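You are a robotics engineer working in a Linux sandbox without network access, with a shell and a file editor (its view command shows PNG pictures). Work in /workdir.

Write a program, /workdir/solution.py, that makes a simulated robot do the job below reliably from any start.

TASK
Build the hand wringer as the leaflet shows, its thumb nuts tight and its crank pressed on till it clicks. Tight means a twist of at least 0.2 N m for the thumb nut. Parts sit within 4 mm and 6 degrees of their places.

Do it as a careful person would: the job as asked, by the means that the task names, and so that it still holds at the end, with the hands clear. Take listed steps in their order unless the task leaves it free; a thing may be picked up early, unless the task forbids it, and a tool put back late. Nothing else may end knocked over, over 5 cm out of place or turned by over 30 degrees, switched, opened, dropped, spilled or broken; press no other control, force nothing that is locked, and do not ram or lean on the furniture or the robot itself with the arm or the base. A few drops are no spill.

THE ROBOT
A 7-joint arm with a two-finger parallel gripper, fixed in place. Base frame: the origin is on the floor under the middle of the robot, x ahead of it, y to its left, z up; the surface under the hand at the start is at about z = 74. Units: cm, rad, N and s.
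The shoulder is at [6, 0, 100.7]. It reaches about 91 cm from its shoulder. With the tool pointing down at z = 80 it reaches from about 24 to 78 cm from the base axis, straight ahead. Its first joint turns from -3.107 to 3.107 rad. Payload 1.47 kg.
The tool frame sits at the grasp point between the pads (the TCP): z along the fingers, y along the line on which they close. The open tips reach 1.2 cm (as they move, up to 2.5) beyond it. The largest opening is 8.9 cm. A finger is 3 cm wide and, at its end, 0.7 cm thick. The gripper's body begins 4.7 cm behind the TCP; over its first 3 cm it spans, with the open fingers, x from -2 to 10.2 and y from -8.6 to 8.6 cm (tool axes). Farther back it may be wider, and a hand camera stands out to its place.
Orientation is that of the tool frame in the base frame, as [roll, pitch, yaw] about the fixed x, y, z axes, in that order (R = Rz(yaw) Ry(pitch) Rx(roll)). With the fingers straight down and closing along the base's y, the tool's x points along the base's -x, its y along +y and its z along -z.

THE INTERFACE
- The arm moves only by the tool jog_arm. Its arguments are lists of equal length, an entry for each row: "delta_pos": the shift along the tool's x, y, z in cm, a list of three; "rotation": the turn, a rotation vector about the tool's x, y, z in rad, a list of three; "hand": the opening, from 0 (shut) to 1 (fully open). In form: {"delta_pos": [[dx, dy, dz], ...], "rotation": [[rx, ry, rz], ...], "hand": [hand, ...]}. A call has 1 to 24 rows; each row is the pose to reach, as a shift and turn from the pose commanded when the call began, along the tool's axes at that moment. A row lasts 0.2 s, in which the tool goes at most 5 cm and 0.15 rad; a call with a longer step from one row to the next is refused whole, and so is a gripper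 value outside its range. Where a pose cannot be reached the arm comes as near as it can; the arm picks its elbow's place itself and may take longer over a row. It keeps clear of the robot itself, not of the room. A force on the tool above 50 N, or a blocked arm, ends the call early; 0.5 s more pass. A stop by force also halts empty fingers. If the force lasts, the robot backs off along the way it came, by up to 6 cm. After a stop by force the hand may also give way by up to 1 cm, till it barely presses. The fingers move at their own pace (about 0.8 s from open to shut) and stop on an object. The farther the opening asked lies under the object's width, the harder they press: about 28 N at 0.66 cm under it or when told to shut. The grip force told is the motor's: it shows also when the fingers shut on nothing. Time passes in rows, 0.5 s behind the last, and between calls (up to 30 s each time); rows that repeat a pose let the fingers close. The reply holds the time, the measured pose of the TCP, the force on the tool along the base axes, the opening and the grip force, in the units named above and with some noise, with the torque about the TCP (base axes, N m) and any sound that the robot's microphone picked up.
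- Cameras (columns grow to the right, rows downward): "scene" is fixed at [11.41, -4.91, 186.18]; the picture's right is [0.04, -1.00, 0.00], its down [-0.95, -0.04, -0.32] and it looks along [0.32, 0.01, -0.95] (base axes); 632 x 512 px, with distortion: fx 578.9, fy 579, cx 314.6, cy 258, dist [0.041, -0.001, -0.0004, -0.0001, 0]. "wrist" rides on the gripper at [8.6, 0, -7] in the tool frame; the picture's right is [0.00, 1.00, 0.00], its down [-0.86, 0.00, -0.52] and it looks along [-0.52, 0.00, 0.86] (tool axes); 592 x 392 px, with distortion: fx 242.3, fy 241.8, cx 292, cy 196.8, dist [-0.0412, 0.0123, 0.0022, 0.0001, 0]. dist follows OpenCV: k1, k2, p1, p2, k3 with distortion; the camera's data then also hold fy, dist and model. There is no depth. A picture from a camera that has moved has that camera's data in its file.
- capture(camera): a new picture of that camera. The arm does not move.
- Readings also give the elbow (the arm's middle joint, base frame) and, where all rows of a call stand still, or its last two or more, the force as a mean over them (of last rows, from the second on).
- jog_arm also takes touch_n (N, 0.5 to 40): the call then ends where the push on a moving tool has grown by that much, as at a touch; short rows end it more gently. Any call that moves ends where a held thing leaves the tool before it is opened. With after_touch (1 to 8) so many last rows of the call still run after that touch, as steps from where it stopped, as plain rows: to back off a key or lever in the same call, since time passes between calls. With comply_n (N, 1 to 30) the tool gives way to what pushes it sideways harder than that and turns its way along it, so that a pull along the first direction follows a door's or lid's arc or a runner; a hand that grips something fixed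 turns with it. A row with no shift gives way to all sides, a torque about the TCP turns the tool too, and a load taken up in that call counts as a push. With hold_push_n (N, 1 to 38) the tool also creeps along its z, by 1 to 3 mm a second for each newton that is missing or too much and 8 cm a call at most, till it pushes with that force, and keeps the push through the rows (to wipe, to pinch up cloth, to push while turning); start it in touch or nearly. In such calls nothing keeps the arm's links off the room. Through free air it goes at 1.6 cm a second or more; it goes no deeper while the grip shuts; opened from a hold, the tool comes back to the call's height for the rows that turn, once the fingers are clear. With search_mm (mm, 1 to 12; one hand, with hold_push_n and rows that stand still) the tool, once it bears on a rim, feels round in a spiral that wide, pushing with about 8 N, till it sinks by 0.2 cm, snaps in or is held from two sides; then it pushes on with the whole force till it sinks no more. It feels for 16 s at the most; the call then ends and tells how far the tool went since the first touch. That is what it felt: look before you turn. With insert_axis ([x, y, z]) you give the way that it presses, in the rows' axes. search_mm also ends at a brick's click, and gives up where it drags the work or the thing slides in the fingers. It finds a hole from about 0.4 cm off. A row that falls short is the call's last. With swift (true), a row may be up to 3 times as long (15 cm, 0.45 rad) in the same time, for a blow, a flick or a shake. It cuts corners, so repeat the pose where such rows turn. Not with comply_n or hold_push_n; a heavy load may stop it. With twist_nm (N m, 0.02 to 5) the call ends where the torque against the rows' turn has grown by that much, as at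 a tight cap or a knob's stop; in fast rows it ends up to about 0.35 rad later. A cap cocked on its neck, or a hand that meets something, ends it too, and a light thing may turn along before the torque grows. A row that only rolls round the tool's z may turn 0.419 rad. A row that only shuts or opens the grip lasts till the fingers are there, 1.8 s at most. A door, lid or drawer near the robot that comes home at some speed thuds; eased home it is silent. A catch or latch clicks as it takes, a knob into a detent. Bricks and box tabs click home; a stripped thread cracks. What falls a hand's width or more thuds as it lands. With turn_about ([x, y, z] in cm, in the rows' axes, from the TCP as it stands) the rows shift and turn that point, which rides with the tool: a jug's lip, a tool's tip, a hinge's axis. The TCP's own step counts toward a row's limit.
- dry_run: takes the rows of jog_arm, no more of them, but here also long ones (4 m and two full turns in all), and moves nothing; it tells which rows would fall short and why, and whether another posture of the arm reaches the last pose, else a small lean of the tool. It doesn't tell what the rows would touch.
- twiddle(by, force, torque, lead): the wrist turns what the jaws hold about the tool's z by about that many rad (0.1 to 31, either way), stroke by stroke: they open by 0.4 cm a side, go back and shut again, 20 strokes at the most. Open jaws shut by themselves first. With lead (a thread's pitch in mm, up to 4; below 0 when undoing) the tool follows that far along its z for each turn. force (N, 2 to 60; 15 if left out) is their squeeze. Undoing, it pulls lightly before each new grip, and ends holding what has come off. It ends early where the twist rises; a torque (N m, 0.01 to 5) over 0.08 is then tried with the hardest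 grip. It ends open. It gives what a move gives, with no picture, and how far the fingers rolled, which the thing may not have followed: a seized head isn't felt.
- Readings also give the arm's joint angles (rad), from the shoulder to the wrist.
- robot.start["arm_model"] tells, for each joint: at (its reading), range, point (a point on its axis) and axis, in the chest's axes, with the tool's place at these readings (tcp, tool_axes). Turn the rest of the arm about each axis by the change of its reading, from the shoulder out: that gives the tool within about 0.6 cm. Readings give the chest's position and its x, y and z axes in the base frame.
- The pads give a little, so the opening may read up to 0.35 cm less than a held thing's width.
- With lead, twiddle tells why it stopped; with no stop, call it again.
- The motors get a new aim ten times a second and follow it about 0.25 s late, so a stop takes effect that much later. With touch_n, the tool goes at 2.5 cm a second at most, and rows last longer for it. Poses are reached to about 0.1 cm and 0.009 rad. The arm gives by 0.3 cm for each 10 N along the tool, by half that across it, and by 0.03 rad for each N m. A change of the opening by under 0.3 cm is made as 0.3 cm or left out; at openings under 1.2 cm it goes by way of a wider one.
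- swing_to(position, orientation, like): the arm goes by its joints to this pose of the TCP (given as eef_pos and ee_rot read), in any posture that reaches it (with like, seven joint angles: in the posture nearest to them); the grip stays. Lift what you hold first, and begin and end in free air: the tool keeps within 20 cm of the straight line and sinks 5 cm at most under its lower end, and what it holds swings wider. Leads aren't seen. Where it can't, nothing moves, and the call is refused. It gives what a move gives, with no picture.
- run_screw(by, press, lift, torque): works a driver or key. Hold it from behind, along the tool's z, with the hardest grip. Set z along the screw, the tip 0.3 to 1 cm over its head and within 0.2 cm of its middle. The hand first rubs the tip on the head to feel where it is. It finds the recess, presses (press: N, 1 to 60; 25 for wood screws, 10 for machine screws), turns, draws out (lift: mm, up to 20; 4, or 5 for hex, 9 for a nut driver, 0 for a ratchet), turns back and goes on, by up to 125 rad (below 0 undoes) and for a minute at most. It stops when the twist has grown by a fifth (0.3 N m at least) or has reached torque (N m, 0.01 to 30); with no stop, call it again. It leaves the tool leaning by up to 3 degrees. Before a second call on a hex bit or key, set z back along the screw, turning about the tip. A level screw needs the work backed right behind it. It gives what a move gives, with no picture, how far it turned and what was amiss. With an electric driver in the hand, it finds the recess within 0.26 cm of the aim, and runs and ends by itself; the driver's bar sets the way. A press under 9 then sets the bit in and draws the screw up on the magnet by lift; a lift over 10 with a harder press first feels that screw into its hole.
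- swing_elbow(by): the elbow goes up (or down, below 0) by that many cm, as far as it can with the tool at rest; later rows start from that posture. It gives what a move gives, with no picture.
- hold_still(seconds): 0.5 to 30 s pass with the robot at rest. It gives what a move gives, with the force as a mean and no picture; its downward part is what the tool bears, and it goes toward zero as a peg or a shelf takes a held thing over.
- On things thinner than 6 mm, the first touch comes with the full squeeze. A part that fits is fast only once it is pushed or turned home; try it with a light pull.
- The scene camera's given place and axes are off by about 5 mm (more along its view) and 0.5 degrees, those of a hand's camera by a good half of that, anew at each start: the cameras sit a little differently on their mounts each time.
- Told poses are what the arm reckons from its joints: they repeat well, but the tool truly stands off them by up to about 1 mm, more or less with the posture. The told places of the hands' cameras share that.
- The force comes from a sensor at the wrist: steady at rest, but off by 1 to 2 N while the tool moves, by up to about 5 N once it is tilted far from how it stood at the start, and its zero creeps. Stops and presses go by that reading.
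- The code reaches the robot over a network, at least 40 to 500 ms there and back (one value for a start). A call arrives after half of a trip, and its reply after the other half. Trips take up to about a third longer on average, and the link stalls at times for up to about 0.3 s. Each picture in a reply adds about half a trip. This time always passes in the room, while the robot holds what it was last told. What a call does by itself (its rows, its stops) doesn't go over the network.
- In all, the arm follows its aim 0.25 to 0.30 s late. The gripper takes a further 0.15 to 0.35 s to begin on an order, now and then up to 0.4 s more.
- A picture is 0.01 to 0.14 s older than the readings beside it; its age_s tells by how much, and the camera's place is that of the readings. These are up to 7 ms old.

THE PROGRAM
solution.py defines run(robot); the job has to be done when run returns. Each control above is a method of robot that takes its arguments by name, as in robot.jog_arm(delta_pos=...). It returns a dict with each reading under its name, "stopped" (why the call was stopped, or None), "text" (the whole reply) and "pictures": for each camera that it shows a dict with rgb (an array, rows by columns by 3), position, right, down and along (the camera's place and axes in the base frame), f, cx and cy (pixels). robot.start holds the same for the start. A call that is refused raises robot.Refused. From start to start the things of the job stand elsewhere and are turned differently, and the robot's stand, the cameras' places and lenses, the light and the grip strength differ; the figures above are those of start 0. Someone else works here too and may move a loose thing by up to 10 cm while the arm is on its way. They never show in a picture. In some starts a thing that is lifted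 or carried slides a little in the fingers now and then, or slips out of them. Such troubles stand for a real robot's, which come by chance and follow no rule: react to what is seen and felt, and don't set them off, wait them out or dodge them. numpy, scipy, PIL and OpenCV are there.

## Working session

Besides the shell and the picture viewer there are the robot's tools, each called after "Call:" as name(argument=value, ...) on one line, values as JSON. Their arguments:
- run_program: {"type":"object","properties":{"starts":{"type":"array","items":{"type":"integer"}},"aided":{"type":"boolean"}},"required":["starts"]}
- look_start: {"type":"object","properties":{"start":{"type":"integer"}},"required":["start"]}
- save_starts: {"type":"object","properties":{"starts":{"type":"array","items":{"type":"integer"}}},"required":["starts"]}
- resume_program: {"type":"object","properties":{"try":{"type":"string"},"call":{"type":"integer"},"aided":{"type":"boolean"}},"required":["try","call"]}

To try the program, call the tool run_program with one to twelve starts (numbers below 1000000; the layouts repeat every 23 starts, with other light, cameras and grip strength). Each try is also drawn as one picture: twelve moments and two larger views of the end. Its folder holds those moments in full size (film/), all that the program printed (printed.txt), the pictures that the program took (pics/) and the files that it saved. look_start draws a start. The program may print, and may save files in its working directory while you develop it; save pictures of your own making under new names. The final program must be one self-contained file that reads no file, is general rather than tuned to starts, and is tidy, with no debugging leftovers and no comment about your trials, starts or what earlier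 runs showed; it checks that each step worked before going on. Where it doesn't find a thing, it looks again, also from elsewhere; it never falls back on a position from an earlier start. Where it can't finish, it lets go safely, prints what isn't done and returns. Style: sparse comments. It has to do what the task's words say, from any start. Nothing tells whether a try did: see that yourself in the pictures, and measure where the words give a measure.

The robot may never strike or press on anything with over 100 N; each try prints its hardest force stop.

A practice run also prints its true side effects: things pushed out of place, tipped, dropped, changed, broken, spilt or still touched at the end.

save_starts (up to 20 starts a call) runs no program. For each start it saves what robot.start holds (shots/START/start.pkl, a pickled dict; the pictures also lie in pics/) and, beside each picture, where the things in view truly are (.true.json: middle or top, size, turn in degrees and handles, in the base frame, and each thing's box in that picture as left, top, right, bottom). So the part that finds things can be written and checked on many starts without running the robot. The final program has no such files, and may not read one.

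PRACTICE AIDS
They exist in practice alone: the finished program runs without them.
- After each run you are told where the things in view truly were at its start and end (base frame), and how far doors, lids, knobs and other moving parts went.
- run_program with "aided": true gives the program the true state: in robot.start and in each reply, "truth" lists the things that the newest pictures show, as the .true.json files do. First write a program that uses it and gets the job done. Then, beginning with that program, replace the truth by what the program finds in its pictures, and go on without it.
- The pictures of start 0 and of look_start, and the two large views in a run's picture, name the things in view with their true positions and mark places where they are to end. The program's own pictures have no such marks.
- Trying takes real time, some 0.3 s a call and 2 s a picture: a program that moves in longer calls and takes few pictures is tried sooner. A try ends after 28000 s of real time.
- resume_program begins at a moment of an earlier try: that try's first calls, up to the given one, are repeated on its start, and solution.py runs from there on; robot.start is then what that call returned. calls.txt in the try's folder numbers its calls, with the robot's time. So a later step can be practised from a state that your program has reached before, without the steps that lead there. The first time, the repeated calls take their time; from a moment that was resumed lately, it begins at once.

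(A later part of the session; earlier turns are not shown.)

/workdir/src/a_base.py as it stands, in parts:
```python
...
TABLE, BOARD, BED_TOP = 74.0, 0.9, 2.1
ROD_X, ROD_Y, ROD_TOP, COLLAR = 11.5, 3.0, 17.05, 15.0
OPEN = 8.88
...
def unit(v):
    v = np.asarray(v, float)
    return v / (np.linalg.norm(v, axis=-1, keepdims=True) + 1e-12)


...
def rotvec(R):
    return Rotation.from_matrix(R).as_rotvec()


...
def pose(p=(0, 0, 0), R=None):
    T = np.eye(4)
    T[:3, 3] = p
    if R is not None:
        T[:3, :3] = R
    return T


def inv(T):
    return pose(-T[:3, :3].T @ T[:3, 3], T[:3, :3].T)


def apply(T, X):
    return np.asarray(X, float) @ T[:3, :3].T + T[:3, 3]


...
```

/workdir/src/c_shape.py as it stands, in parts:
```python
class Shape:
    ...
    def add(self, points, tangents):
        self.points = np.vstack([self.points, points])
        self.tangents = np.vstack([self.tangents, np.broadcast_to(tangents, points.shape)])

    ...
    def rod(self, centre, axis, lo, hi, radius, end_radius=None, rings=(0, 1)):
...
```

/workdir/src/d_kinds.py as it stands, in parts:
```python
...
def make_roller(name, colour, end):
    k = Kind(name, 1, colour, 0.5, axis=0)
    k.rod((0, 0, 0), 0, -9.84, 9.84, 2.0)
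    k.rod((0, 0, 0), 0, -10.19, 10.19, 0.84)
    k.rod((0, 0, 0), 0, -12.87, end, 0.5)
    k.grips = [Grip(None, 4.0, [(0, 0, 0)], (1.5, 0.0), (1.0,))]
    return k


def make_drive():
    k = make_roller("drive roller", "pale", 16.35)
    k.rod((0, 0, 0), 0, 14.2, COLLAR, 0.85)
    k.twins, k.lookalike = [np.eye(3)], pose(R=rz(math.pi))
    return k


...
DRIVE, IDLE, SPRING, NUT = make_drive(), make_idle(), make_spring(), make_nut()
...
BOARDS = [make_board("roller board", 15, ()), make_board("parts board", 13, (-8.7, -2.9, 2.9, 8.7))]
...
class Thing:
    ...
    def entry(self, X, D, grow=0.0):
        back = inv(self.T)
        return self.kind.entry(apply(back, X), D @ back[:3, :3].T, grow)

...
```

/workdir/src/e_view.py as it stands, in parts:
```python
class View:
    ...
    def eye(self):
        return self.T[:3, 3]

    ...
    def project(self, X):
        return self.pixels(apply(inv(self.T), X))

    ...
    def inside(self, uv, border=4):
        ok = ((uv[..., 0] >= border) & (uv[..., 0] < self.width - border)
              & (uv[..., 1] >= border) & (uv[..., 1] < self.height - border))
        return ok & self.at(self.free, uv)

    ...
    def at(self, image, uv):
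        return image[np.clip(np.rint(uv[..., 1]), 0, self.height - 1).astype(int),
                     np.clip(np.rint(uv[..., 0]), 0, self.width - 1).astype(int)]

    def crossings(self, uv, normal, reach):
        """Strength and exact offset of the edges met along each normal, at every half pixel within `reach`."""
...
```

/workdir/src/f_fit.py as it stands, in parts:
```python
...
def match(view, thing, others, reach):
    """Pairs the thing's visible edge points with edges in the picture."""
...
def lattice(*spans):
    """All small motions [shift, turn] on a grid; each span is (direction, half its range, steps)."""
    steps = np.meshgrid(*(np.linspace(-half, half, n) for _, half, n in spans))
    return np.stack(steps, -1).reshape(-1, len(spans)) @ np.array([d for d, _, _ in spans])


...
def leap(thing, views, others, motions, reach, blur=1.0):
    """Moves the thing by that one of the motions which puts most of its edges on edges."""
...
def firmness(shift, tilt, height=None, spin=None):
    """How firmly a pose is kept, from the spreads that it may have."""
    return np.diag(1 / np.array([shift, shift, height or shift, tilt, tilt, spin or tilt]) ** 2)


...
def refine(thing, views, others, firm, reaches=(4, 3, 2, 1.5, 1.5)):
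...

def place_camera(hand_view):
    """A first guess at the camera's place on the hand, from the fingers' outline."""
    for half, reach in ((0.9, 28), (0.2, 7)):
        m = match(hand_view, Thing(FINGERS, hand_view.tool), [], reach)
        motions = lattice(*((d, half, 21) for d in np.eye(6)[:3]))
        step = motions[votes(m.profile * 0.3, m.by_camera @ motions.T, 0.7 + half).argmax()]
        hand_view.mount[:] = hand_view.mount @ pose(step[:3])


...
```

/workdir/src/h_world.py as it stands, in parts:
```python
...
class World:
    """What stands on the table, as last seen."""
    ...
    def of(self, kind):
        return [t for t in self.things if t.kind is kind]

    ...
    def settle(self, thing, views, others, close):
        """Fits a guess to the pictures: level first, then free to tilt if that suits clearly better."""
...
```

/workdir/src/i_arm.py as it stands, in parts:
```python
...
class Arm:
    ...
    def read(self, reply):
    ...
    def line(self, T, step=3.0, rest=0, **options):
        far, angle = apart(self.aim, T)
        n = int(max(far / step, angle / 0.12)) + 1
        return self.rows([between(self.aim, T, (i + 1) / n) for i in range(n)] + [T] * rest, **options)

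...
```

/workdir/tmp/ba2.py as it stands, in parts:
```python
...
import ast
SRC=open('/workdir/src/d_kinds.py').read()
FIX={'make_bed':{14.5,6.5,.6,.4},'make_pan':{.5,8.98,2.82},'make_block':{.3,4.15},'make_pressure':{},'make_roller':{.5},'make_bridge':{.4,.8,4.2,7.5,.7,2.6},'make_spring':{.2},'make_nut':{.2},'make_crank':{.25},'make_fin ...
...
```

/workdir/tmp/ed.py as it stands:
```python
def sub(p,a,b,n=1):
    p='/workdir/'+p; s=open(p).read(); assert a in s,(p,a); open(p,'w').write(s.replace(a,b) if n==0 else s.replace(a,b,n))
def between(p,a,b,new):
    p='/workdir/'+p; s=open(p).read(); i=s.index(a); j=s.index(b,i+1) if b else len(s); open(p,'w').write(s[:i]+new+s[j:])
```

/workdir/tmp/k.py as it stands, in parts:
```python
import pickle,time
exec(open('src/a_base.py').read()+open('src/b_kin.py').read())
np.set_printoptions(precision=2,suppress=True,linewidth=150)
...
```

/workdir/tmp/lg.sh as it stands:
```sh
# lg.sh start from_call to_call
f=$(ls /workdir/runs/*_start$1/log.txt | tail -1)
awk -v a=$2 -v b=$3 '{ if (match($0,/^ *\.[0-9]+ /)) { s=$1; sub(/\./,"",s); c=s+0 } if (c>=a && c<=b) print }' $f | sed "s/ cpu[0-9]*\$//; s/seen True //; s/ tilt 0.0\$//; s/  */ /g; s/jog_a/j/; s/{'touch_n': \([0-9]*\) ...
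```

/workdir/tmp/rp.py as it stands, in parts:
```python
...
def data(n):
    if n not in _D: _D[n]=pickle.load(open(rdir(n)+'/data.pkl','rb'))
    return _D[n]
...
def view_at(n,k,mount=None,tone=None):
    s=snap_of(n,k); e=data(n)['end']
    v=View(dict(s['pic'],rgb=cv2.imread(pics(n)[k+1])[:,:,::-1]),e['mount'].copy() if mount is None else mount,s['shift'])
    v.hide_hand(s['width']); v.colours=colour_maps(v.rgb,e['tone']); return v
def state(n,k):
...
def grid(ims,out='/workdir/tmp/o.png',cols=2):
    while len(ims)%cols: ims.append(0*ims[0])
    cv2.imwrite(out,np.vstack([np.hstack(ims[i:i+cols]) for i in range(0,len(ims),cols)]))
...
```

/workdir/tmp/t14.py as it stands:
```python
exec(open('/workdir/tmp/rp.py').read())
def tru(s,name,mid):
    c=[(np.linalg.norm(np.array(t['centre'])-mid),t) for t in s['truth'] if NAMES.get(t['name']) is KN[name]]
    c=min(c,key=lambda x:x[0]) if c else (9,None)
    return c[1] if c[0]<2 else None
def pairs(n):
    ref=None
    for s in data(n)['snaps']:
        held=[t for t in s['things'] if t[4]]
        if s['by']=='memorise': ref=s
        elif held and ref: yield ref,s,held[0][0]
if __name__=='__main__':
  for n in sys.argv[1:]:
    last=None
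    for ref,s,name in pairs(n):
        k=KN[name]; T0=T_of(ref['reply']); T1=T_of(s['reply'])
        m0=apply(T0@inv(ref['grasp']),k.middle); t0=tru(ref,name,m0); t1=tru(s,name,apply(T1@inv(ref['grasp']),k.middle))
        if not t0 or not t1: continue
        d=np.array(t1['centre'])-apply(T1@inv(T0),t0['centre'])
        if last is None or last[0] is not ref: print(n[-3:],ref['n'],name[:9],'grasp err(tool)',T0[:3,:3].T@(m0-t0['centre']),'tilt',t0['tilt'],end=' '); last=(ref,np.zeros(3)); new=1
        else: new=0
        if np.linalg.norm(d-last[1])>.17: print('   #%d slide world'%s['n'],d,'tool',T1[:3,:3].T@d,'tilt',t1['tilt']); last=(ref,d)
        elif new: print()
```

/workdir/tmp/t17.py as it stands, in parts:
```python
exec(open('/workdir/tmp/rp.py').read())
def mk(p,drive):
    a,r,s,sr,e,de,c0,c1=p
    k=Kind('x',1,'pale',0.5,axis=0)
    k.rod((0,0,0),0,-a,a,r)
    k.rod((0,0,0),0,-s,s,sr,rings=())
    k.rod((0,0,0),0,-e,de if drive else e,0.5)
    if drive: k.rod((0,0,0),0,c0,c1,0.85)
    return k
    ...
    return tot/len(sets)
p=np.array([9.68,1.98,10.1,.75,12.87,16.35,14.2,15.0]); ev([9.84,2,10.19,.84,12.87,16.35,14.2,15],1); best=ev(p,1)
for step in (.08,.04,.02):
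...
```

```bash
cd /workdir; export OMP_NUM_THREADS=1 OPENBLAS_NUM_THREADS=1; python3 - <<'E'
s=open('/workdir/tmp/t17.py').read()
s=s[:s.index('p=np.array')]+'''
def ev2(p):
    errs=[]
    for n,kind,vs,T,others in sets:
        k=mk(p,kind is DRIVE); e=[]
        for dx in (-.55,-.2,.1,.4):
            t=Thing(k,T@pose((dx,.1,0))); World().settle(t,vs[:2],others,True); e.append((inv(T)@t.T)[0,3])
        errs.append(max(e,key=abs))
    print(np.array(p),np.array(errs))
ev2([9.84,2,10.19,.84,12.87,16.35,14.2,15])
ev2([9.68,2,10.15,.8,12.87,16.2,14.28,15.15])
ev2([9.72,2,10.15,.8,12.9,16.22,14.28,15.15])
ev2([9.72,1.97,10.15,.8,12.9,16.22,14.25,15.05])
ev2([9.76,1.95,10.15,.8,12.9,16.22,14.25,15.05])
'''
open('/workdir/tmp/t18.py','w').write(s)
E
time python3 tmp/t18.py; grep -h "drive roller" -A12 shots/1/pics/000_scene.true.json | head -30
```

```text
[ 9.84  2.   10.19  0.84 12.87 16.35 14.2  15.  ] [-0.18 -0.18 -0.15 -0.31 -0.09 -0.11 -0.09 -0.11  0.11 -0.21 -0.1  -0.12]
[ 9.68  2.   10.15  0.8  12.87 16.2  14.28 15.15] [ 0.09 -0.12  0.1  -0.1   0.12  0.07  0.14  0.09  0.16 -0.04  0.08  0.09]
[ 9.72  2.   10.15  0.8  12.9  16.22 14.28 15.15] [ 0.04 -0.15  0.07 -0.2   0.08  0.06  0.12  0.07  0.16 -0.13  0.1   0.13]
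[ 9.72  1.97 10.15  0.8  12.9  16.22 14.25 15.05] [-0.22 -0.15  0.07 -0.19 -0.13  0.05  0.12  0.07  0.11 -0.08  0.09  0.12]
[ 9.76  1.95 10.15  0.8  12.9  16.22 14.25 15.05] [-0.22 -0.21  0.03 -0.24 -0.12 -0.04  0.07  0.08  0.07 -0.17 -0.08  0.11]
{"time_s": 0.0, "things": [{"name": "wringer bed", "centre": [29.7, 38.8, 82.5], "size": [29.0, 13.0, 17.1], "yaw": 122.0, "tilt": 0, "foot_top_z": [74.0, 91.1], "box": [182, 159, 293, 322]}, {"name": "drip pan", "centre": [9.6, 70.7, 75.7], "size": [18.0, 5.6, 1.6], "yaw": 42.0, "tilt": 0, "foot_top_z": [74.9, 76.5], "box": [134, 114, 217, 161]}, {"name": "pedestal block", "centre": [45.1, 18.5, 77.4], "size": [2.2, 8.2, 5.0], "yaw": 43.0, "tilt": 0, "foot_top_z": [74.9, 79.9], "box": [275, 336, 314, 393]}, {"name": "wooden block", "centre": [49.0, 22.4, 76.9], "size": [2.2, 8.2, 4.1], "yaw": 43.0, "tilt": 0, "foot_top_z": [74.9, 79.0], "box": [301, 322, 340, 375]}, {"name": "pressure block", "centre": [76.6, 17.6, 76.3], "size": [2.2, 8.2, 3.6], "yaw": -167.0, "tilt": 7, "foot_top_z": [74.0, 78.5], "box": [469, 374, 497, 428]}, {"name": "pedestal block", "centre": [53.9, 9.8, 77.4], "size": [2.2, 8.2, 5.0], "yaw": 47.0, "tilt": 0, "foot_top_z": [74.9, 79.9], "box": [318, 393, 364, 453]}, {"name": "wooden block", "centre": [57.8, 13.7, 76.9], "size": [2.2, 8.2, 4.1], "yaw": 47.0, "tilt": 0, "foot_top_z": [74.9, 79.0], "box": [344, 376, 391, 432]}, {"name": "pressure block", "centre": [61.7, 17.5, 76.7], "size": [2.2, 8.2, 3.6], "yaw": 47.0, "tilt": 0, "foot_top_z": [74.9, 78.5], "box": [370, 364, 416, 412]}, {"name": "drive roller", "centre": [18.9, 60.7, 76.9], "size": [4.0, 4.0, 29.3], "yaw": -48.0, "tilt": 90, "foot_top_z": [74.8, 79.0], "box": [139, 141, 265, 202]}, {"name": "idle roller", "centre": [14.1, 65.8, 76.9], "size":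 [4.0, 4.0, 26.0], "yaw": -48.0, "tilt": 90, "foot_top_z": [74.8, 79.0], "box": [132, 126, 242, 178]}, {"name": "wringer bridge", "centre": [4.3, 76.6, 76.2], "size": [25.2, 8.4, 2.6], "yaw": 42.0, "tilt": 0, "foot_top_z": [74.9, 77.5], "box": [103, 89, 218, 153]}, {"name": "pressure spring", "centre": [53.9, 40.0, 75.2], "size": [1.4, 1.4, 2.4], "yaw": 125.0, "tilt": 0, "foot_top_z": [74.0, 76.4], "box": [354, 267, 363, 280]}, {"name": "pressure spring", "centre": [57.1, 23.5, 76.1], "size": [1.4, 1.4, 2.4], "yaw": -168.0, "tilt": 0, "foot_top_z": [74.9, 77.3], "box": [363, 344, 373, 358]}, {"name": "pressure spring", "centre": [74.5, 27.9, 76.1], "size": [1.4, 1.4, 2.4], "yaw": 86.0, "tilt": 0, "foot_top_z": [74.9, 77.3], "box": [465, 334, 476, 348]}, {"name": "pressure spring", "centre": [72.8, 25.1, 76.1], "size": [1.4, 1.4, 2.4], "yaw": -142.0, "tilt": 0, "foot_top_z": [74.9, 77.3], "box": [455, 348, 466, 361]}, {"name": "thumb nut", "centre": [58.5, 35.9, 75.7], "size": [2.6, 2.6, 1.6], "yaw": -45.0, "tilt": 0, "foot_top_z": [74.9, 76.5], "box": [375, 284, 390, 300]}]}
real	0m13.265s
user	0m12.489s
sys	0m0.419s
```

```bash
cd /workdir; export OMP_NUM_THREADS=1 OPENBLAS_NUM_THREADS=1; python3 - <<'E'
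s=open('/workdir/tmp/t18.py').read()
s=s[:s.index('ev2([9.84')].replace("True); e.append","True); refine(t,vs,others,firmness(.1,.01,.1,.03),(4,3,3,2,2,1.5)); e.append")+'''
ev2([9.84,2,10.19,.84,12.87,16.35,14.2,15])
ev2([9.68,2,10.15,.8,12.87,16.2,14.28,15.15])
ev2([9.68,2,10.15,.8,12.87,16.24,14.24,15.05])
ev2([9.64,2,10.15,.8,12.87,16.24,14.24,15.05])
ev2([9.72,2,10.15,.8,12.9,16.24,14.24,15.05])
'''
open('/workdir/tmp/t18.py','w').write(s)
E
time python3 tmp/t18.py
```

```text
[ 9.84  2.   10.19  0.84 12.87 16.35 14.2  15.  ] [-0.17 -0.18 -0.11 -0.26 -0.08 -0.09 -0.07  0.1  -0.04 -0.15 -0.09 -0.12]
[ 9.68  2.   10.15  0.8  12.87 16.2  14.28 15.15] [ 0.09 -0.12  0.09 -0.07  0.09  0.05  0.15  0.08  0.13 -0.01  0.08  0.04]
[ 9.68  2.   10.15  0.8  12.87 16.24 14.24 15.05] [-0.21 -0.12  0.08 -0.07 -0.14  0.05  0.16  0.08  0.14 -0.01  0.08  0.04]
[ 9.64  2.   10.15  0.8  12.87 16.24 14.24 15.05] [ 0.08 -0.09  0.12 -0.04 -0.14  0.06  0.19  0.1   0.17 -0.05  0.11  0.08]
[ 9.72  2.   10.15  0.8  12.9  16.24 14.24 15.05] [-0.21 -0.15  0.05 -0.12 -0.13  0.02  0.12 -0.04  0.11 -0.12  0.04  0.17]
real	0m24.489s
user	0m23.406s
sys	0m0.453s
```

```bash
cd /workdir; export OMP_NUM_THREADS=1 OPENBLAS_NUM_THREADS=1; cp -r src tmp/src_018; python3 - <<'E'
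exec(open('tmp/ed.py').read())
sub('src/d_kinds.py','''    k.rod((0, 0, 0), 0, -9.84, 9.84, 2.0)
    k.rod((0, 0, 0), 0, -10.19, 10.19, 0.84)
''','''    k.rod((0, 0, 0), 0, -9.68, 9.68, 2.0)
    k.rod((0, 0, 0), 0, -10.15, 10.15, 0.8, rings=())
''')
sub('src/d_kinds.py','"pale", 16.35)','"pale", 16.2)')
sub('src/d_kinds.py','14.2, COLLAR, 0.85)','14.28, COLLAR, 0.85)')
sub('src/a_base.py','17.05, 15.0','17.05, 15.1')
sub('src/f_fit.py','def place_camera(','''def likeness(view, thing):
    """The thing's kind, with the edges that this picture shows on it in place of the drawn ones."""
    uv = view.grid(3)
    uv = uv[np.isfinite(thing.entry(view.eye, view.rays(uv), 0.2))]
    soft = cv2.GaussianBlur(view.rgb, (0, 0), 1.0)
    gx, gy = (view.at(cv2.Scharr(soft, cv2.CV_32F, *d), uv) for d in ((1, 0), (0, 1)))
    angle = 0.5 * np.arctan2(2 * (gx * gy).sum(1), (gx * gx - gy * gy).sum(1))
    normal = np.c_[np.cos(angle), np.sin(angle)]
    strengths, offsets = view.crossings(uv, normal, 1.5)
    best = np.arange(len(uv)), strengths.argmax(1)
    uv = uv + offsets[best][:, None] * normal
    rays = view.rays(uv)
    depth = thing.entry(view.eye, rays, 0.1)
    keep = np.isfinite(depth) & (strengths[best] > 12)
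    kind = copy.copy(thing.kind)
    kind.points = apply(inv(thing.T), view.eye + rays[keep] * depth[keep, None])
    kind.tangents = unit(view.rays(uv + normal[:, ::-1] * [1, -1]) - rays)[keep] @ thing.T[:3, :3]
    kind.cones = []
    return kind


def place_camera(''')
E
cat > tmp/t19.py <<'E'
__name__='x'
exec(open('/workdir/tmp/t14.py').read())
def agree(t,v):
    m=match(v,t,[],1.5)
    return 0 if not m else (m.strength**2/(m.strength**2+100)*np.exp(-(m.offset/.9)**2)).sum()/len(t.kind.points)
def held(R,sx,sz,sr):
    axes=np.kron(np.eye(2),R); return axes@np.diag(1/np.array([sx,.02,sz,.005,sr,.005])**2)@axes.T
def track(kind,T,view):
    R=view.tool[:3,:3]; none=np.zeros(3)
    steady,slid=Thing(kind,T),Thing(kind,T)
    for half in (1.0,.25):
        leap(slid,[view],[],lattice((np.r_[R[:,0],none],half,17),(np.r_[R[:,2],none],half,17),(np.r_[none,R[:,1]],half*min(.4,1.5/kind.radius),13)),34*half,.5+half)
    for g in (steady,slid): refine(g,[view],[],held(R,.1,.2,.03),(3,2,1.5,1.5)); g.score=agree(g,view)
    return steady,slid
for n in sys.argv[1:]:
    seen=set()
    for ref,s,name in pairs(n):
        k=KN[name]; v0,v1=view_at(n,ref['n']),view_at(n,s['n'])
        t=Thing(k,v0.tool@inv(ref['grasp'])); lk=likeness(v0,t)
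        m0=t.middle; T1=v1.tool@inv(ref['grasp']); m1=apply(T1,k.middle); t0=tru(ref,name,m0); t1=tru(s,name,m1); R=v1.tool[:3,:3]
        d=R.T@(np.array(t1['centre'])-apply(v1.tool@inv(v0.tool),t0['centre'])) if t0 and t1 else np.full(3,np.nan)
        key=(ref['n'],np.linalg.norm(d)>.17)
        if key in seen: continue
        seen.add(key)
        a,b=track(lk,T1,v1)
        f=lambda g:'%.2f %s %5.1f'%(g.score,(R.T@(g.middle-m1))[[0,2]],np.degrees(R[:,1]@rotvec(g.T[:3,:3]@T1[:3,:3].T)))
        print(n[-3:],s['n'],name[:8].ljust(8),len(lk.points),'true',d[[0,2]],'|',f(a),'|',f(b) if abs(a.score-b.score)>.02 else '')
E
time python3 tmp/t19.py 018_start230 018_start233 018_start236 018_start240
```

```text
230 14 drip pan 1856 true [0.04 0.56] | 0.34 [ 0.   -0.04]  -0.1 | 0.54 [0.   0.55]  -0.1
230 34 drip pan 1913 true [-0.05  0.02] | 0.56 [ 0.   -0.01]   0.1 | 
230 42 drip pan 1967 true [0.08 0.02] | 0.69 [-0. -0.]  -0.1 | 
230 47 drip pan 1890 true [ 0.04 -0.04] | 0.69 [-0. -0.]  -0.0 | 
230 55 drip pan 1498 true [-0.03 -0.  ] | 0.70 [-0.  0.]   0.0 | 
233 14 drip pan 1525 true [-0.02 -0.  ] | 0.52 [-0.01  0.  ]   0.0 | 
233 22 pedestal 178 true [ 0.04 -0.  ] | 0.64 [ 0.06 -0.04]   0.2 | 
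233 28 pedestal 172 true [-0.05 -0.  ] | 0.63 [-0.04  0.04]   0.0 | 
233 34 drive ro 533 true [-0.02  0.  ] | 0.43 [ 0.03 -0.  ]   0.2 | 
233 35 drive ro 533 true [-0.07  0.17] | 0.47 [-0.05  0.09]  -0.2 | 0.31 [ 0.27 -0.74]   6.7
233 42 wooden b 272 true [ 0.04 -0.05] | 0.72 [-0.01  0.01]   0.0 | 
233 48 wooden b 244 true [0.05 0.04] | 0.64 [-0.02  0.01]  -0.0 | 
233 56 idle rol 587 true [-0.1   0.18] | 0.50 [-0.01  0.09]   0.3 | 
233 62 pressure 236 true [0.07 0.2 ] | 0.26 [-0.04  0.08]  -0.0 | 0.52 [0.05 0.37]   2.3
233 68 pressure 288 true [0.03 0.01] | 0.64 [-0.   -0.02]  -0.4 | 
233 74 spring   129 true [-0.07 -0.02] | 0.56 [-0.03  0.03]   0.4 | 0.53 [-0.87  0.56] -24.7
233 80 spring   133 true [ 0.05 -0.01] | 0.54 [ 0.   -0.01]  -0.2 | 0.46 [-0.72  0.88] -27.4
233 86 spring   134 true [ 0.03 -0.05] | 0.58 [ 0.03 -0.04]  -0.4 | 0.48 [-0.92  1.22] -28.9
233 92 spring   125 true [ 0.   -0.08] | 0.61 [-0.   -0.01]  -0.7 | 0.56 [-0.53  0.59]   3.2
233 98 bridge   816 true [-0.04 -0.  ] | 0.53 [0.   0.02]   0.0 | 
233 104 thumb nu 136 true [0.06 0.01] | 0.58 [-0.02  0.03]   0.2 | 
233 109 thumb nu 137 true [nan nan] | 0.66 [ 0.03 -0.03]   0.6 | 
233 115 thumb nu 135 true [nan nan] | 0.69 [-0.03 -0.  ]  -1.2 | 
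233 121 thumb nu 141 true [-0.01 -0.02] | 0.69 [-0.01 -0.01]  -1.1 | 
233 127 thumb nu 136 true [nan nan] | 0.69 [ 0.02 -0.  ]   0.7 | 
233 133 crank    309 true [nan nan] | 0.68 [ 0.04 -0.03]   0.1 | 
236 14 drip pan 1703 true [0.09 0.  ] | 0.65 [-0. -0.]  -0.1 | 
236 22 pedestal 189 true [ 0.05 -0.01] | 0.90 [-0.04  0.04]   0.0 | 
240 14 drip pan 1917 true [0.1  0.05] | 0.51 [-0.   -0.01]  -0.0 | 
240 22 pedestal 242 true [ 0.03 -0.05] | 0.66 [ 0.03 -0.03]   0.2 | 
240 28 pedestal 262 true [ 0.09 -0.01] | 0.60 [-0.02  0.01]   0.1 | 
240 34 drive ro 673 true [ 0.13 -0.01] | 0.45 [-0.    0.01]   0.1 | 
240 42 wooden b 395 true [0.04 0.07] | 0.54 [-0. -0.]  -0.0 | 
240 48 wooden b 406 true [0.11 0.01] | 0.63 [ 0.01 -0.  ]  -0.0 | 
240 54 idle rol 711 true [0.04 0.01] | 0.52 [-0.   -0.01]  -0.0 | 
240 60 pressure 363 true [0.1 0. ] | 0.45 [-0.    0.01]  -0.1 | 
240 69 pressure 360 true [ 0.02 -0.05] | 0.46 [ 0.02 -0.  ]   0.4 | 
240 80 spring   142 true [-0.05  0.04] | 0.70 [ 0.03 -0.04]  -0.6 | 
240 86 spring   157 true [ 0.   -0.04] | 0.76 [ 0.02 -0.02]  -0.3 | 0.52 [-0.71  1.05] -27.7
240 92 spring   142 true [-0.05  0.03] | 0.68 [ 0.01 -0.01]  -0.0 | 
240 100 spring   146 true [0.01 0.05] | 0.66 [-0.01 -0.  ]  -0.0 | 0.58 [0.13 0.41]  18.9
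240 106 bridge   956 true [ 0.12 -0.  ] | 0.57 [0.   0.01]  -0.1 | 
240 113 thumb nu 164 true [nan nan] | 0.66 [ 0.01 -0.02]  -0.0 | 
240 119 thumb nu 169 true [nan nan] | 0.61 [ 0.   -0.01]  -0.0 | 
240 125 thumb nu 176 true [-0.06 -0.03] | 0.73 [ 0.02 -0.03]  -0.2 | 
240 131 thumb nu 164 true [nan nan] | 0.70 [ 0.03 -0.04]  -0.1 | 
240 137 crank    480 true [nan nan] | 0.55 [-0.  0.]  -0.1 | 
real	0m9.274s
user	0m8.856s
sys	0m0.451s
```

```bash
cd /workdir; grep -n "def likeness" src/f_fit.py; grep -n "9.68\|COLLAR" src/*.py; diff -rq src tmp/src_018
```

```text
98:def likeness(view, thing):
src/a_base.py:14:ROD_X, ROD_Y, ROD_TOP, COLLAR = 11.5, 3.0, 17.05, 15.1
src/d_kinds.py:109:    k.rod((0, 0, 0), 0, -9.68, 9.68, 2.0)
src/d_kinds.py:118:    k.rod((0, 0, 0), 0, 14.28, COLLAR, 0.85)
src/l_job.py:16:    (CRANK, [(COLLAR, 0, AXLE)])) for place in places]
Files src/a_base.py and tmp/src_018/a_base.py differ
Files src/d_kinds.py and tmp/src_018/d_kinds.py differ
Files src/f_fit.py and tmp/src_018/f_fit.py differ
```

```bash
cd /workdir; grep -vE 'snap #|^   [a-z].* yaw|track_bed|find_bed|> to|check_load' runs/018_start230/log.txt | sed 's/ cpu[0-9]*$//; s/  */ /g' | grep -B4 -E '!!|lower' | grep -v '^--' | cut -c1-165 | tail -75; echo; bash tmp/lg.sh 240 446 463 150 | grep -v snap;  bash tmp/lg.sh 240 570 600 150 | grep -v snap
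```

```text
 .34 jog_a 5 [ 0. 12. -5.] t79 [39.05, -9.81, 100.0] F [0.2, 0.2, -0.6] [-0.03, 0.05, 0.0] w 5.61 
 .36 jog_a 5 [ 0.01 -11.98 5.11] t82 [47.56, -1.35, 94.9] F [0.2, 0.0, -0.5] [-0.01, 0.04, 0.0] w 5.61 
 .38 jog_a 16 [ 0.02 0. 15.16] {'touch_n': 8} t90 [47.52, -1.33, 79.74] F [0.1, 0.1, -0.3] [-0.03, 0.03, 0.0] w 5.61 
 .39 jog_a 10 [0. 0. 1.1] {'touch_n': 5} t92 [47.6, -1.33, 79.62] F [-0.4, 0.1, 1.5] [0.13, 0.13, 0.05] w 5.61 row 5: TOUCH; the commanded pose now lies on the row's
 lower False left [0.04 0.02 0.71]
 .43 jog_a 5 [-0.01 12. -5. ] t100 [38.93, -9.81, 99.76] F [0.2, 0.0, -0.4] [-0.01, 0.04, 0.0] w 5.61 
 .45 jog_a 5 [ -0.01 -12. 5.02] t103 [47.51, -1.3, 94.83] F [-0.1, 0.1, -0.4] [-0.01, 0.0, 0.01] w 5.61 
 .47 jog_a 16 [-0.01 0. 15.15] {'touch_n': 8} t111 [47.5, -1.33, 79.66] F [0.1, 0.2, -0.4] [-0.04, 0.03, 0.01] w 5.61 
 .48 jog_a 10 [0. 0. 1.1] {'touch_n': 5} t112 [47.55, -1.33, 79.61] F [-0.2, -0.2, 1.5] [-0.06, 0.05, 0.01] w 5.61 row 3: TOUCH; the commanded pose now lies on the r
 lower False left [0.01 0. 0.72]
 .52 jog_a 5 [-0. 12. -5.] t120 [38.9, -9.75, 99.88] F [0.2, -0.1, 0.0] [0.01, 0.02, 0.0] w 5.61 
 .54 jog_a 5 [ -0.01 -12. 5.01] t123 [47.52, -1.29, 94.77] F [-0.2, 0.2, -0.3] [-0.03, -0.03, 0.0] w 5.61 
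 .56 jog_a 16 [ 0.08 0. 15.15] {'touch_n': 8} t131 [47.61, -1.41, 79.66] F [0.1, 0.0, -0.3] [0.0, 0.01, 0.0] w 5.61 
 .57 jog_a 10 [-0. 0. 1.1] {'touch_n': 5} t133 [47.67, -1.41, 79.6] F [0.1, -0.1, 0.3] [0.04, 0.03, 0.0] w 5.61 row 5: TOUCH; the commanded pose now lies on the row'
 lower False left [ 0.06 -0. 0.72]
 .61 jog_a 5 [ 0.01 12. -5. ] t141 [38.71, -9.71, 99.82] F [-0.2, 0.2, -0.7] [-0.04, -0.01, 0.01] w 5.61 
 .63 jog_a 5 [ 0.24 -12.15 5.01] t144 [47.7, -1.35, 94.81] F [0.1, 0.1, -0.4] [-0.02, 0.02, 0.0] w 5.61 
 .65 jog_a 16 [-0.21 -0. 15.15] {'touch_n': 8} t151 [47.62, -1.31, 79.66] F [-0.3, -0.3, -0.6] [-0.01, 0.0, 0.03] w 5.61 
 .66 jog_a 10 [-0.17 0.09 1.1 ] {'touch_n': 5} t153 [47.64, -1.29, 79.6] F [-0.2, -0.1, -0.1] [-0.04, -0.03, 0.01] w 5.61 row 4: TOUCH; the commanded pose now lies o
 lower False left [ 0.19 -0.03 0.74]
 .111 jog_a 4 [0. 0. 0.6] {'touch_n': 5} t248 [61.57, -44.24, 78.98] F [0.1, 0.1, 0.2] [-0.02, 0.01, 0.0] w 7.0 
 .112 jog_a 3 [0. 0. 0.] t251 [61.57, -44.24, 78.97] F [0.12, 0.0, 0.24] [-0.01, 0.02, 0.0] w 0.0 
 .113 jog_a 3 [0. 0. 0.] t253 [61.59, -44.24, 78.92] F [0.16, 0.01, 0.36] [0.0, 0.03, 0.0] w 6.96 
 .114 jog_a 2 [-0. -0.02 -5. ] t255 [61.58, -44.21, 83.86] F [0.5, 0.2, -0.5] [-0.05, 0.08, -0.01] w 6.96 
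 !! pick Trouble the drip pan was not gripped
 .162 jog_a 4 [-0.12 -0. 0.59] {'touch_n': 5} t356 [61.61, -44.0, 78.92] F [0.5, -0.3, 0.1] [0.05, 0.08, 0.01] w 7.0 
 .163 jog_a 3 [0. 0. 0.] t358 [61.67, -44.02, 79.2] F [0.47, -0.08, 1.7] [0.03, 0.1, -0.01] w 0.0 row 2: the held thing left the tool; the commanded pose is now the 
 .164 jog_a 3 [0. 0. 0.] t360 [61.7, -44.03, 79.24] F [0.55, -0.28, 0.12] [0.03, 0.1, 0.0] w 7.0 
 .165 jog_a 2 [ 0.87 0.05 -4.67] t362 [61.54, -44.07, 84.01] F [0.5, -0.3, -0.3] [0.03, 0.09, 0.0] w 7.0 
 !! pick Trouble the drip pan was not gripped
 look drip pan [ 60.96 -43.89 75.67] yaw 6.3 tilt 0.1 s0.75 terr [-0.04 0.01 -0.03] tilt 0.0
 plan NONE
 plan NONE
 > recover
!! step Trouble the drip pan cannot be gripped

 .447 j 4 [ 0. 0. -5.] t868 [62.66 23.27 82.99] F [-0.5 0.2 -0.2] [-0.02 -0.06 0.0] w 2.59 
 > mount
 .448 j 6 [ 0.01 0. -15. ] t870 [62.69 23.28 98.04] F [-0.5 0.3 -0.4] [-0.04 -0.07 0.0] w 2.59 
 .449 swing t872 [40.22 27.89 98.03] F [-0.2 0.1 -0.1] [0.0 -0.02 0.0] w 2.59 
 .450 j 1 [ 0.01 -0.01 2.92] t873 [40.29 27.89 95.13] F [-0.2 -0.1 -0.3] [0.02 -0.04 0.01] w 2.59 
 check_load s0.60 d[0.01 0. 0.01] a[-0.02 1.45 -0. ] terr [-14.11 -0.03 17.13]
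 track_bed True s0.79 d[ 0.09 0. -0. ] a[ 0. -0. -0.02]
 > to [40.42 27.96 93.28]
 .452 j 3 [0.13 0.04 0.59] t875 [40.44 27.99 94.56] F [-0.34 0.14 -0.26] [-0.03 -0.08 0.01] w 2.59 
 .453 j 17 [ 0.03 -0. 1. ] T3 t877 [40.44 27.97 94.21] F [0.2 0.3 -0.4] [0.02 -0.04 0.0] w 2.59 row 7: TOUCH; the commanded pose now lies on the rows 
 .454 j 15 [-0.07 0.09 0.03] t881 [40.4 27.82 94.19] F [-0.2 0.0 0.1] [-0.02 -0.01 0.0] w 2.59 
 .455 j 9 [-0.01 0. -0.4 ] T3 t884 [40.42 27.86 94.66] F [-0.4 0.0 -0.2] [-0.01 -0.05 0.0] w 2.59 
 .456 j 11 [ 0.02 -0. 0.6 ] T3 t887 [40.36 27.8 94.1] F [-1.4 -1.4 0.0] [0.03 -0.03 0.01] w 2.59 row 11: TOUCH; the commanded pose now lies on the row
 .457 j 3 [0. 0. 0.] t889 [40.4 27.84 94.08] F [-0.85 -0.28 0.46] [-0.02 -0.06 0.01] w 4.03 
 .458 j 13 [-0.11 -0.07 -0.08] t892 [40.41 27.99 94.19] F [-0.4 -0.2 0.2] [0.03 -0.06 0.0] w 4.03 
 .459 twidd {by: 31 torque: 0.3 lead: 1.25} t958 [40.23 27.89 93.8] F [-0.35 0.13 0.25] [0.0 -0.05 0.01] w 4.03 (fingers rolled 18.151) (strokes 7)
 .460 twidd {by: 31 torque: 0.3 lead: 1.25} t1019 [40.27 27.97 93.35] F [-0.13 0.14 0.47] [-0.04 -0.02 0.01] w 4.03 (fingers rolled 15.708) (strokes 6
 .461 twidd {by: 31 torque: 0.3 lead: 1.25} t1056 [40.3 27.93 93.24] F [-0.28 0.1 0.6] [-0.03 -0.07 0.01] w 3.97 the twist at the wrist rose to the to
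 screw_on True left [-0.12 -0.03 -0.04]
 .462 j 3 [0. 0. 0.] t1057 [40.3 27.93 93.24] F [-0.3 0.11 0.58] [0.0 -0.02 0.01] w 3.97 
 .463 j 4 [ 0.11 0.02 -6. ] t1059 [40.25 27.89 99.29] F [0.0 0.0 0.5] [0.0 0.01 0.0] w 3.97 
 seated True s0.58 d[-0.02 -0.05 0.05] a[ 0.34 0.06 -0. ] terr [-14.03 0.03 15.3 ]
step done
STEP thumb nut [11.5 3. 16.2] call 464
 .570 j 4 [ 0.13 -0. 0.59] T5 t1702 [68.22 26.55 77.39] F [-0.4 0.2 1.0] [-0.06 -0.09 0.0] w 8.08 
 .571 j 3 [0. 0. 0.] t1705 [68.22 26.55 77.41] F [-0.48 0.05 1.02] [-0.02 -0.15 -0.02] w 6.8 
 .573 j 4 [-1.05 0.03 -4.89] t1707 [68.2 26.52 82.4] F [-0.3 0.2 -0.3] [-0.05 -0.06 -0.01] w 6.8 
 > mount
 .574 j 6 [ -4.23 2.88 -14.42] t1710 [65.47 25.32 97.37] F [-0.6 0.0 0.2] [-0.03 -0.1 -0.02] w 6.8 
 .575 swing t1712 [38.66 44.15 99.44] F [-0.4 -0.2 0.0] [0.05 -0.1 0.01] w 6.8 
 .576 swing t1714 [11.3 41.37 97.39] F [-0.5 0.0 -0.2] [0.01 -0.07 0.02] w 6.8 
 .577 j 5 [ 3.08 0.02 14.55] t1716 [11.37 41.33 82.51] F [-0.5 -0.1 -0.2] [0.03 -0.08 0.02] w 6.8 
 check_load s0.37 d[ 0.05 0.01 -0.02] a[ 0.01 -0.64 -0.15] 
 track_bed False seen False s0.00 d[ 0.02 -0.03 0. ] a[-0. 0. 0.06]
 > find_bed ()
 .579 j 5 [-1.03 11.99 -4.89] t1718 [18.12 51.25 87.48] F [-0.5 -0.1 0.1] [0.03 -0.06 0.02] w 6.8 
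 track_bed False seen False s0.00 d[ 0.01 0.02 -0. ] a[0. 0. 0.03]
 .581 j 3 [-1.24 -0.01 -5.87] t1720 [18.14 51.27 93.49] F [-0.5 0.0 -0.4] [0.0 -0.08 0.02] w 6.8 
 .582 swing t1724 [26.46 16.04 104.36] F [-0.4 0.0 -0.1] [-0.02 -0.04 0.01] w 6.8 
 .584 swing t1727 [28.25 47.95 104.3] F [-0.7 -0.2 0.0] [0.02 -0.06 0.02] w 6.8 
 .586 swing t1733 [44.66 36.2 104.35] F [-0.5 -0.3 0.7] [-0.05 -0.11 -0.04] w 6.8 
 .588 swing t1736 [14.8 24.43 104.3] F [-0.6 -0.4 0.3] [-0.01 -0.11 -0.03] w 6.8 
 find_bed []
 .590 swing t1739 [11.42 41.33 94.52] F [-0.6 -0.3 -0.3] [0.04 -0.09 0.03] w 6.8 
 .591 j 5 [ 2.36 0.01 11.77] t1741 [11.44 41.37 82.46] F [-0.5 -0.1 -0.2] [0.02 -0.08 0.03] w 6.8 
 check_load s0.40 d[ 0.03 0.01 -0.02] a[ 0.02 -0.33 -0.22] 
 track_bed False seen False s0.00 d[-0. -0.05 0.01] a[-0. 0. 0.04]
 > to [13.55 39.87 82.49]
 .593 j 3 [-0.72 -0.01 0.16] t1743 [12.05 40.88 82.45] F [-0.67 -0.09 -0.15] [-0.02 -0.09 0.02] w 6.8 
 .594 j 4 [-0.2 0. 0.04] t1745 [12.23 40.79 82.43] F [-0.56 0.0 -0.15] [0.0 -0.07 0.03] w 6.8 
 .595 j 4 [-0.2 0. 0.04] t1747 [12.42 40.66 82.5] F [-0.48 -0.06 -0.22] [0.01 -0.06 0.02] w 6.8 
 .596 j 4 [-0.2 0. 0.04] t1748 [12.55 40.61 82.48] F [-0.93 -0.34 0.13] [0.02 -0.11 0.02] w 6.8 
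 .597 j 4 [-0.2 0. 0.04] t1750 [12.76 40.44 82.47] F [-0.85 -0.11 0.1] [0.03 -0.1 0.02] w 6.8 
 .598 j 4 [-0.2 0. 0.04] t1752 [12.92 40.33 82.46] F [-1.0 -0.01 0.23] [0.0 -0.1 0.02] w 6.8 
 .599 j 4 [-0.2 0. 0.04] t1753 [13.1 40.18 82.47] F [-0.77 0.06 0.46] [0.01 -0.08 0.01] w 6.8 
 .600 j 4 [-0.2 0. 0.04] t1755 [13.16 40.12 82.47] F [-0.76 0.71 0.49] [0.03 -0.15 0.04] w 6.8 
```

```bash
cd /workdir; bash tmp/lg.sh 230 88 112 170 | grep -vE 'snap|swing' | head -50
```

```text
 .89 j 5 [0.03 0.01 4.41] T5 t202 [40.53 -10.11 77.51] F [0.1 0.3 0.0] [-0.06 0.02 0.01] w 6.27 
 .90 j 4 [0.01 0. 0.6 ] T5 t204 [40.57 -10.1 76.9] F [0.0 0.2 0.1] [-0.04 0.0 0.0] w 6.27 
 .91 j 3 [0. 0. 0.] t206 [40.57 -10.1 76.92] F [-0.06 0.22 0.43] [0.1 0.2 0.01] w 5.61 
 .93 j 4 [-0.05 -0.01 -5. ] t209 [40.53 -10.13 81.9] F [0.0 0.0 -0.3] [-0.02 0.0 0.01] w 5.61 
 > set_down
 .94 j 4 [ -0.12 -0.02 -11.84] t210 [40.46 -10.09 93.75] F [0.1 0.1 -0.6] [-0.02 0.01 0.0] w 5.61 
 .96 j 5 [ 2.09 2.12 12.01] t215 [60.9 -43.86 81.68] F [0.2 -0.1 -0.4] [0.01 0.04 -0.01] w 5.61 
 check_load s0.58 d[ 0.01 0.01 -0.01] a[ 0.01 0.34 -0.06] terr [0.08 0. 0.02] tilt 1.0
 .98 j 1 [-0. -0.01 0.01] t217 [60.91 -43.85 81.73] F [0.0 0.0 -0.4] [-0.02 0.01 0.01] w 5.61 
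 .99 j 7 [ 0.01 -0. 3. ] T4 t220 [60.91 -43.86 79.04] F [-0.3 0.4 1.1] [-0.04 0.12 -0.01] w 5.61 row 7: TOUCH; the commanded pose now lies on the rows line as far along a
 .100 j 3 [0. 0. 0.] t222 [60.96 -43.84 79.01] F [0.27 0.12 0.02] [-0.04 0.03 0.0] w 7.0 
 .101 j 3 [-0.01 -0.03 -6. ] t224 [60.87 -43.81 84.9] F [0.1 0.2 -0.6] [-0.03 0.04 0.01] w 7.0 
 .102 j 3 [0. 0. 0.] t226 [60.92 -43.82 85.02] F [0.14 -0.09 0.08] [0.01 0.02 0.0] w 8.88 
 look at drip pan [ 60.93 -43.85 76.9 ] yaw -173.5 tilt 0.3 s0.58 terr [ 0.03 0.05 -2.7 ] tilt 1.0
 .103 j 3 [ 0.19 -0.02 -6.32] t228 [61.09 -43.81 91.43] F [0.5 0.1 0.4] [-0.01 0.08 0.0] w 8.88 
 look drip pan [ 61.54 -44.25 76.8 ] yaw -173.5 tilt 0.3 s0.47 terr [ 0.54 -0.45 1.1 ]
 plan NONE
 plan 0.5+0.1 w5.6/7.0/7.0 l-0/0 p[0. 0. 0.7] drop 0.0
 > pick
 .107 j 3 [0. 0. 0.] t240 [60.99 -44.02 91.36] F [0.21 0.02 -0.04] [-0.03 0.04 0.0] w 7.0 
 confirm True s0.42 d[ 0.02 0.02 -0. ] a[ 0.01 0.13 -0.16] terr [ 0.56 -0.43 1.1 ]
 .110 j 5 [0.02 0. 4.4 ] T5 t247 [61.6 -44.23 79.53] F [0.2 -0.4 0.3] [0.04 0.05 0.0] w 7.0 
 .111 j 4 [0. 0. 0.6] T5 t248 [61.57 -44.24 78.98] F [0.1 0.1 0.2] [-0.02 0.01 0.0] w 7.0 
 .112 j 3 [0. 0. 0.] t251 [61.57 -44.24 78.97] F [0.12 0.0 0.24] [-0.01 0.02 0.0] w 0.0 
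```

```bash
cd /workdir; export OMP_NUM_THREADS=1 OPENBLAS_NUM_THREADS=1; cat > tmp/t20.py <<'E'
exec(open('/workdir/tmp/rp.py').read())
ims=[]
for n,todo in ((233,6),(240,6),(230,19)):
  for bi in (0,1):
    ks=[s['n'] for s in data(n)['snaps'] if s['todo']==todo and s['by']=='visit'][:2] if bi==0 else [s['n'] for s in data(n)['snaps'] if s['todo']==(1 if n!=230 else 19) and s['by']=='visit'][:5]
    if n==230: ks=[1,2,3,4,5]
    b=state(n,0).world.of(BOARDS[bi])[0]
    xy=np.dstack(np.meshgrid(np.arange(-18,18,.09),np.arange(-16,16,.09))); X=apply(b.T,np.dstack([xy,np.full(xy.shape[:2],1.1)]))
    best=max(ks,key=lambda k:view_at(n,k).inside(view_at(n,k).project(X[::10,::10])).mean()); v=view_at(n,best)
    im=cv2.remap(v.rgb[:,:,::-1].astype(np.uint8),v.project(X).astype(np.float32),None,cv2.INTER_CUBIC)
    for x in range(-15,16,5): cv2.putText(im,str(x),(int((x+18)/.09)-6,12),0,.35,(0,255,255),1); cv2.line(im,(int((x+18)/.09),14),(int((x+18)/.09),20),(0,255,255))
    for y in range(-15,16,5): cv2.putText(im,str(y),(0,int((y+16)/.09)+4),0,.35,(0,255,255),1); cv2.line(im,(22,int((y+16)/.09)),(28,int((y+16)/.09)),(0,255,255))
    ims.append(im)
grid(ims[::2]+ims[1::2],cols=3)
E
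python3 tmp/t20.py
```

```text
(no output)
```

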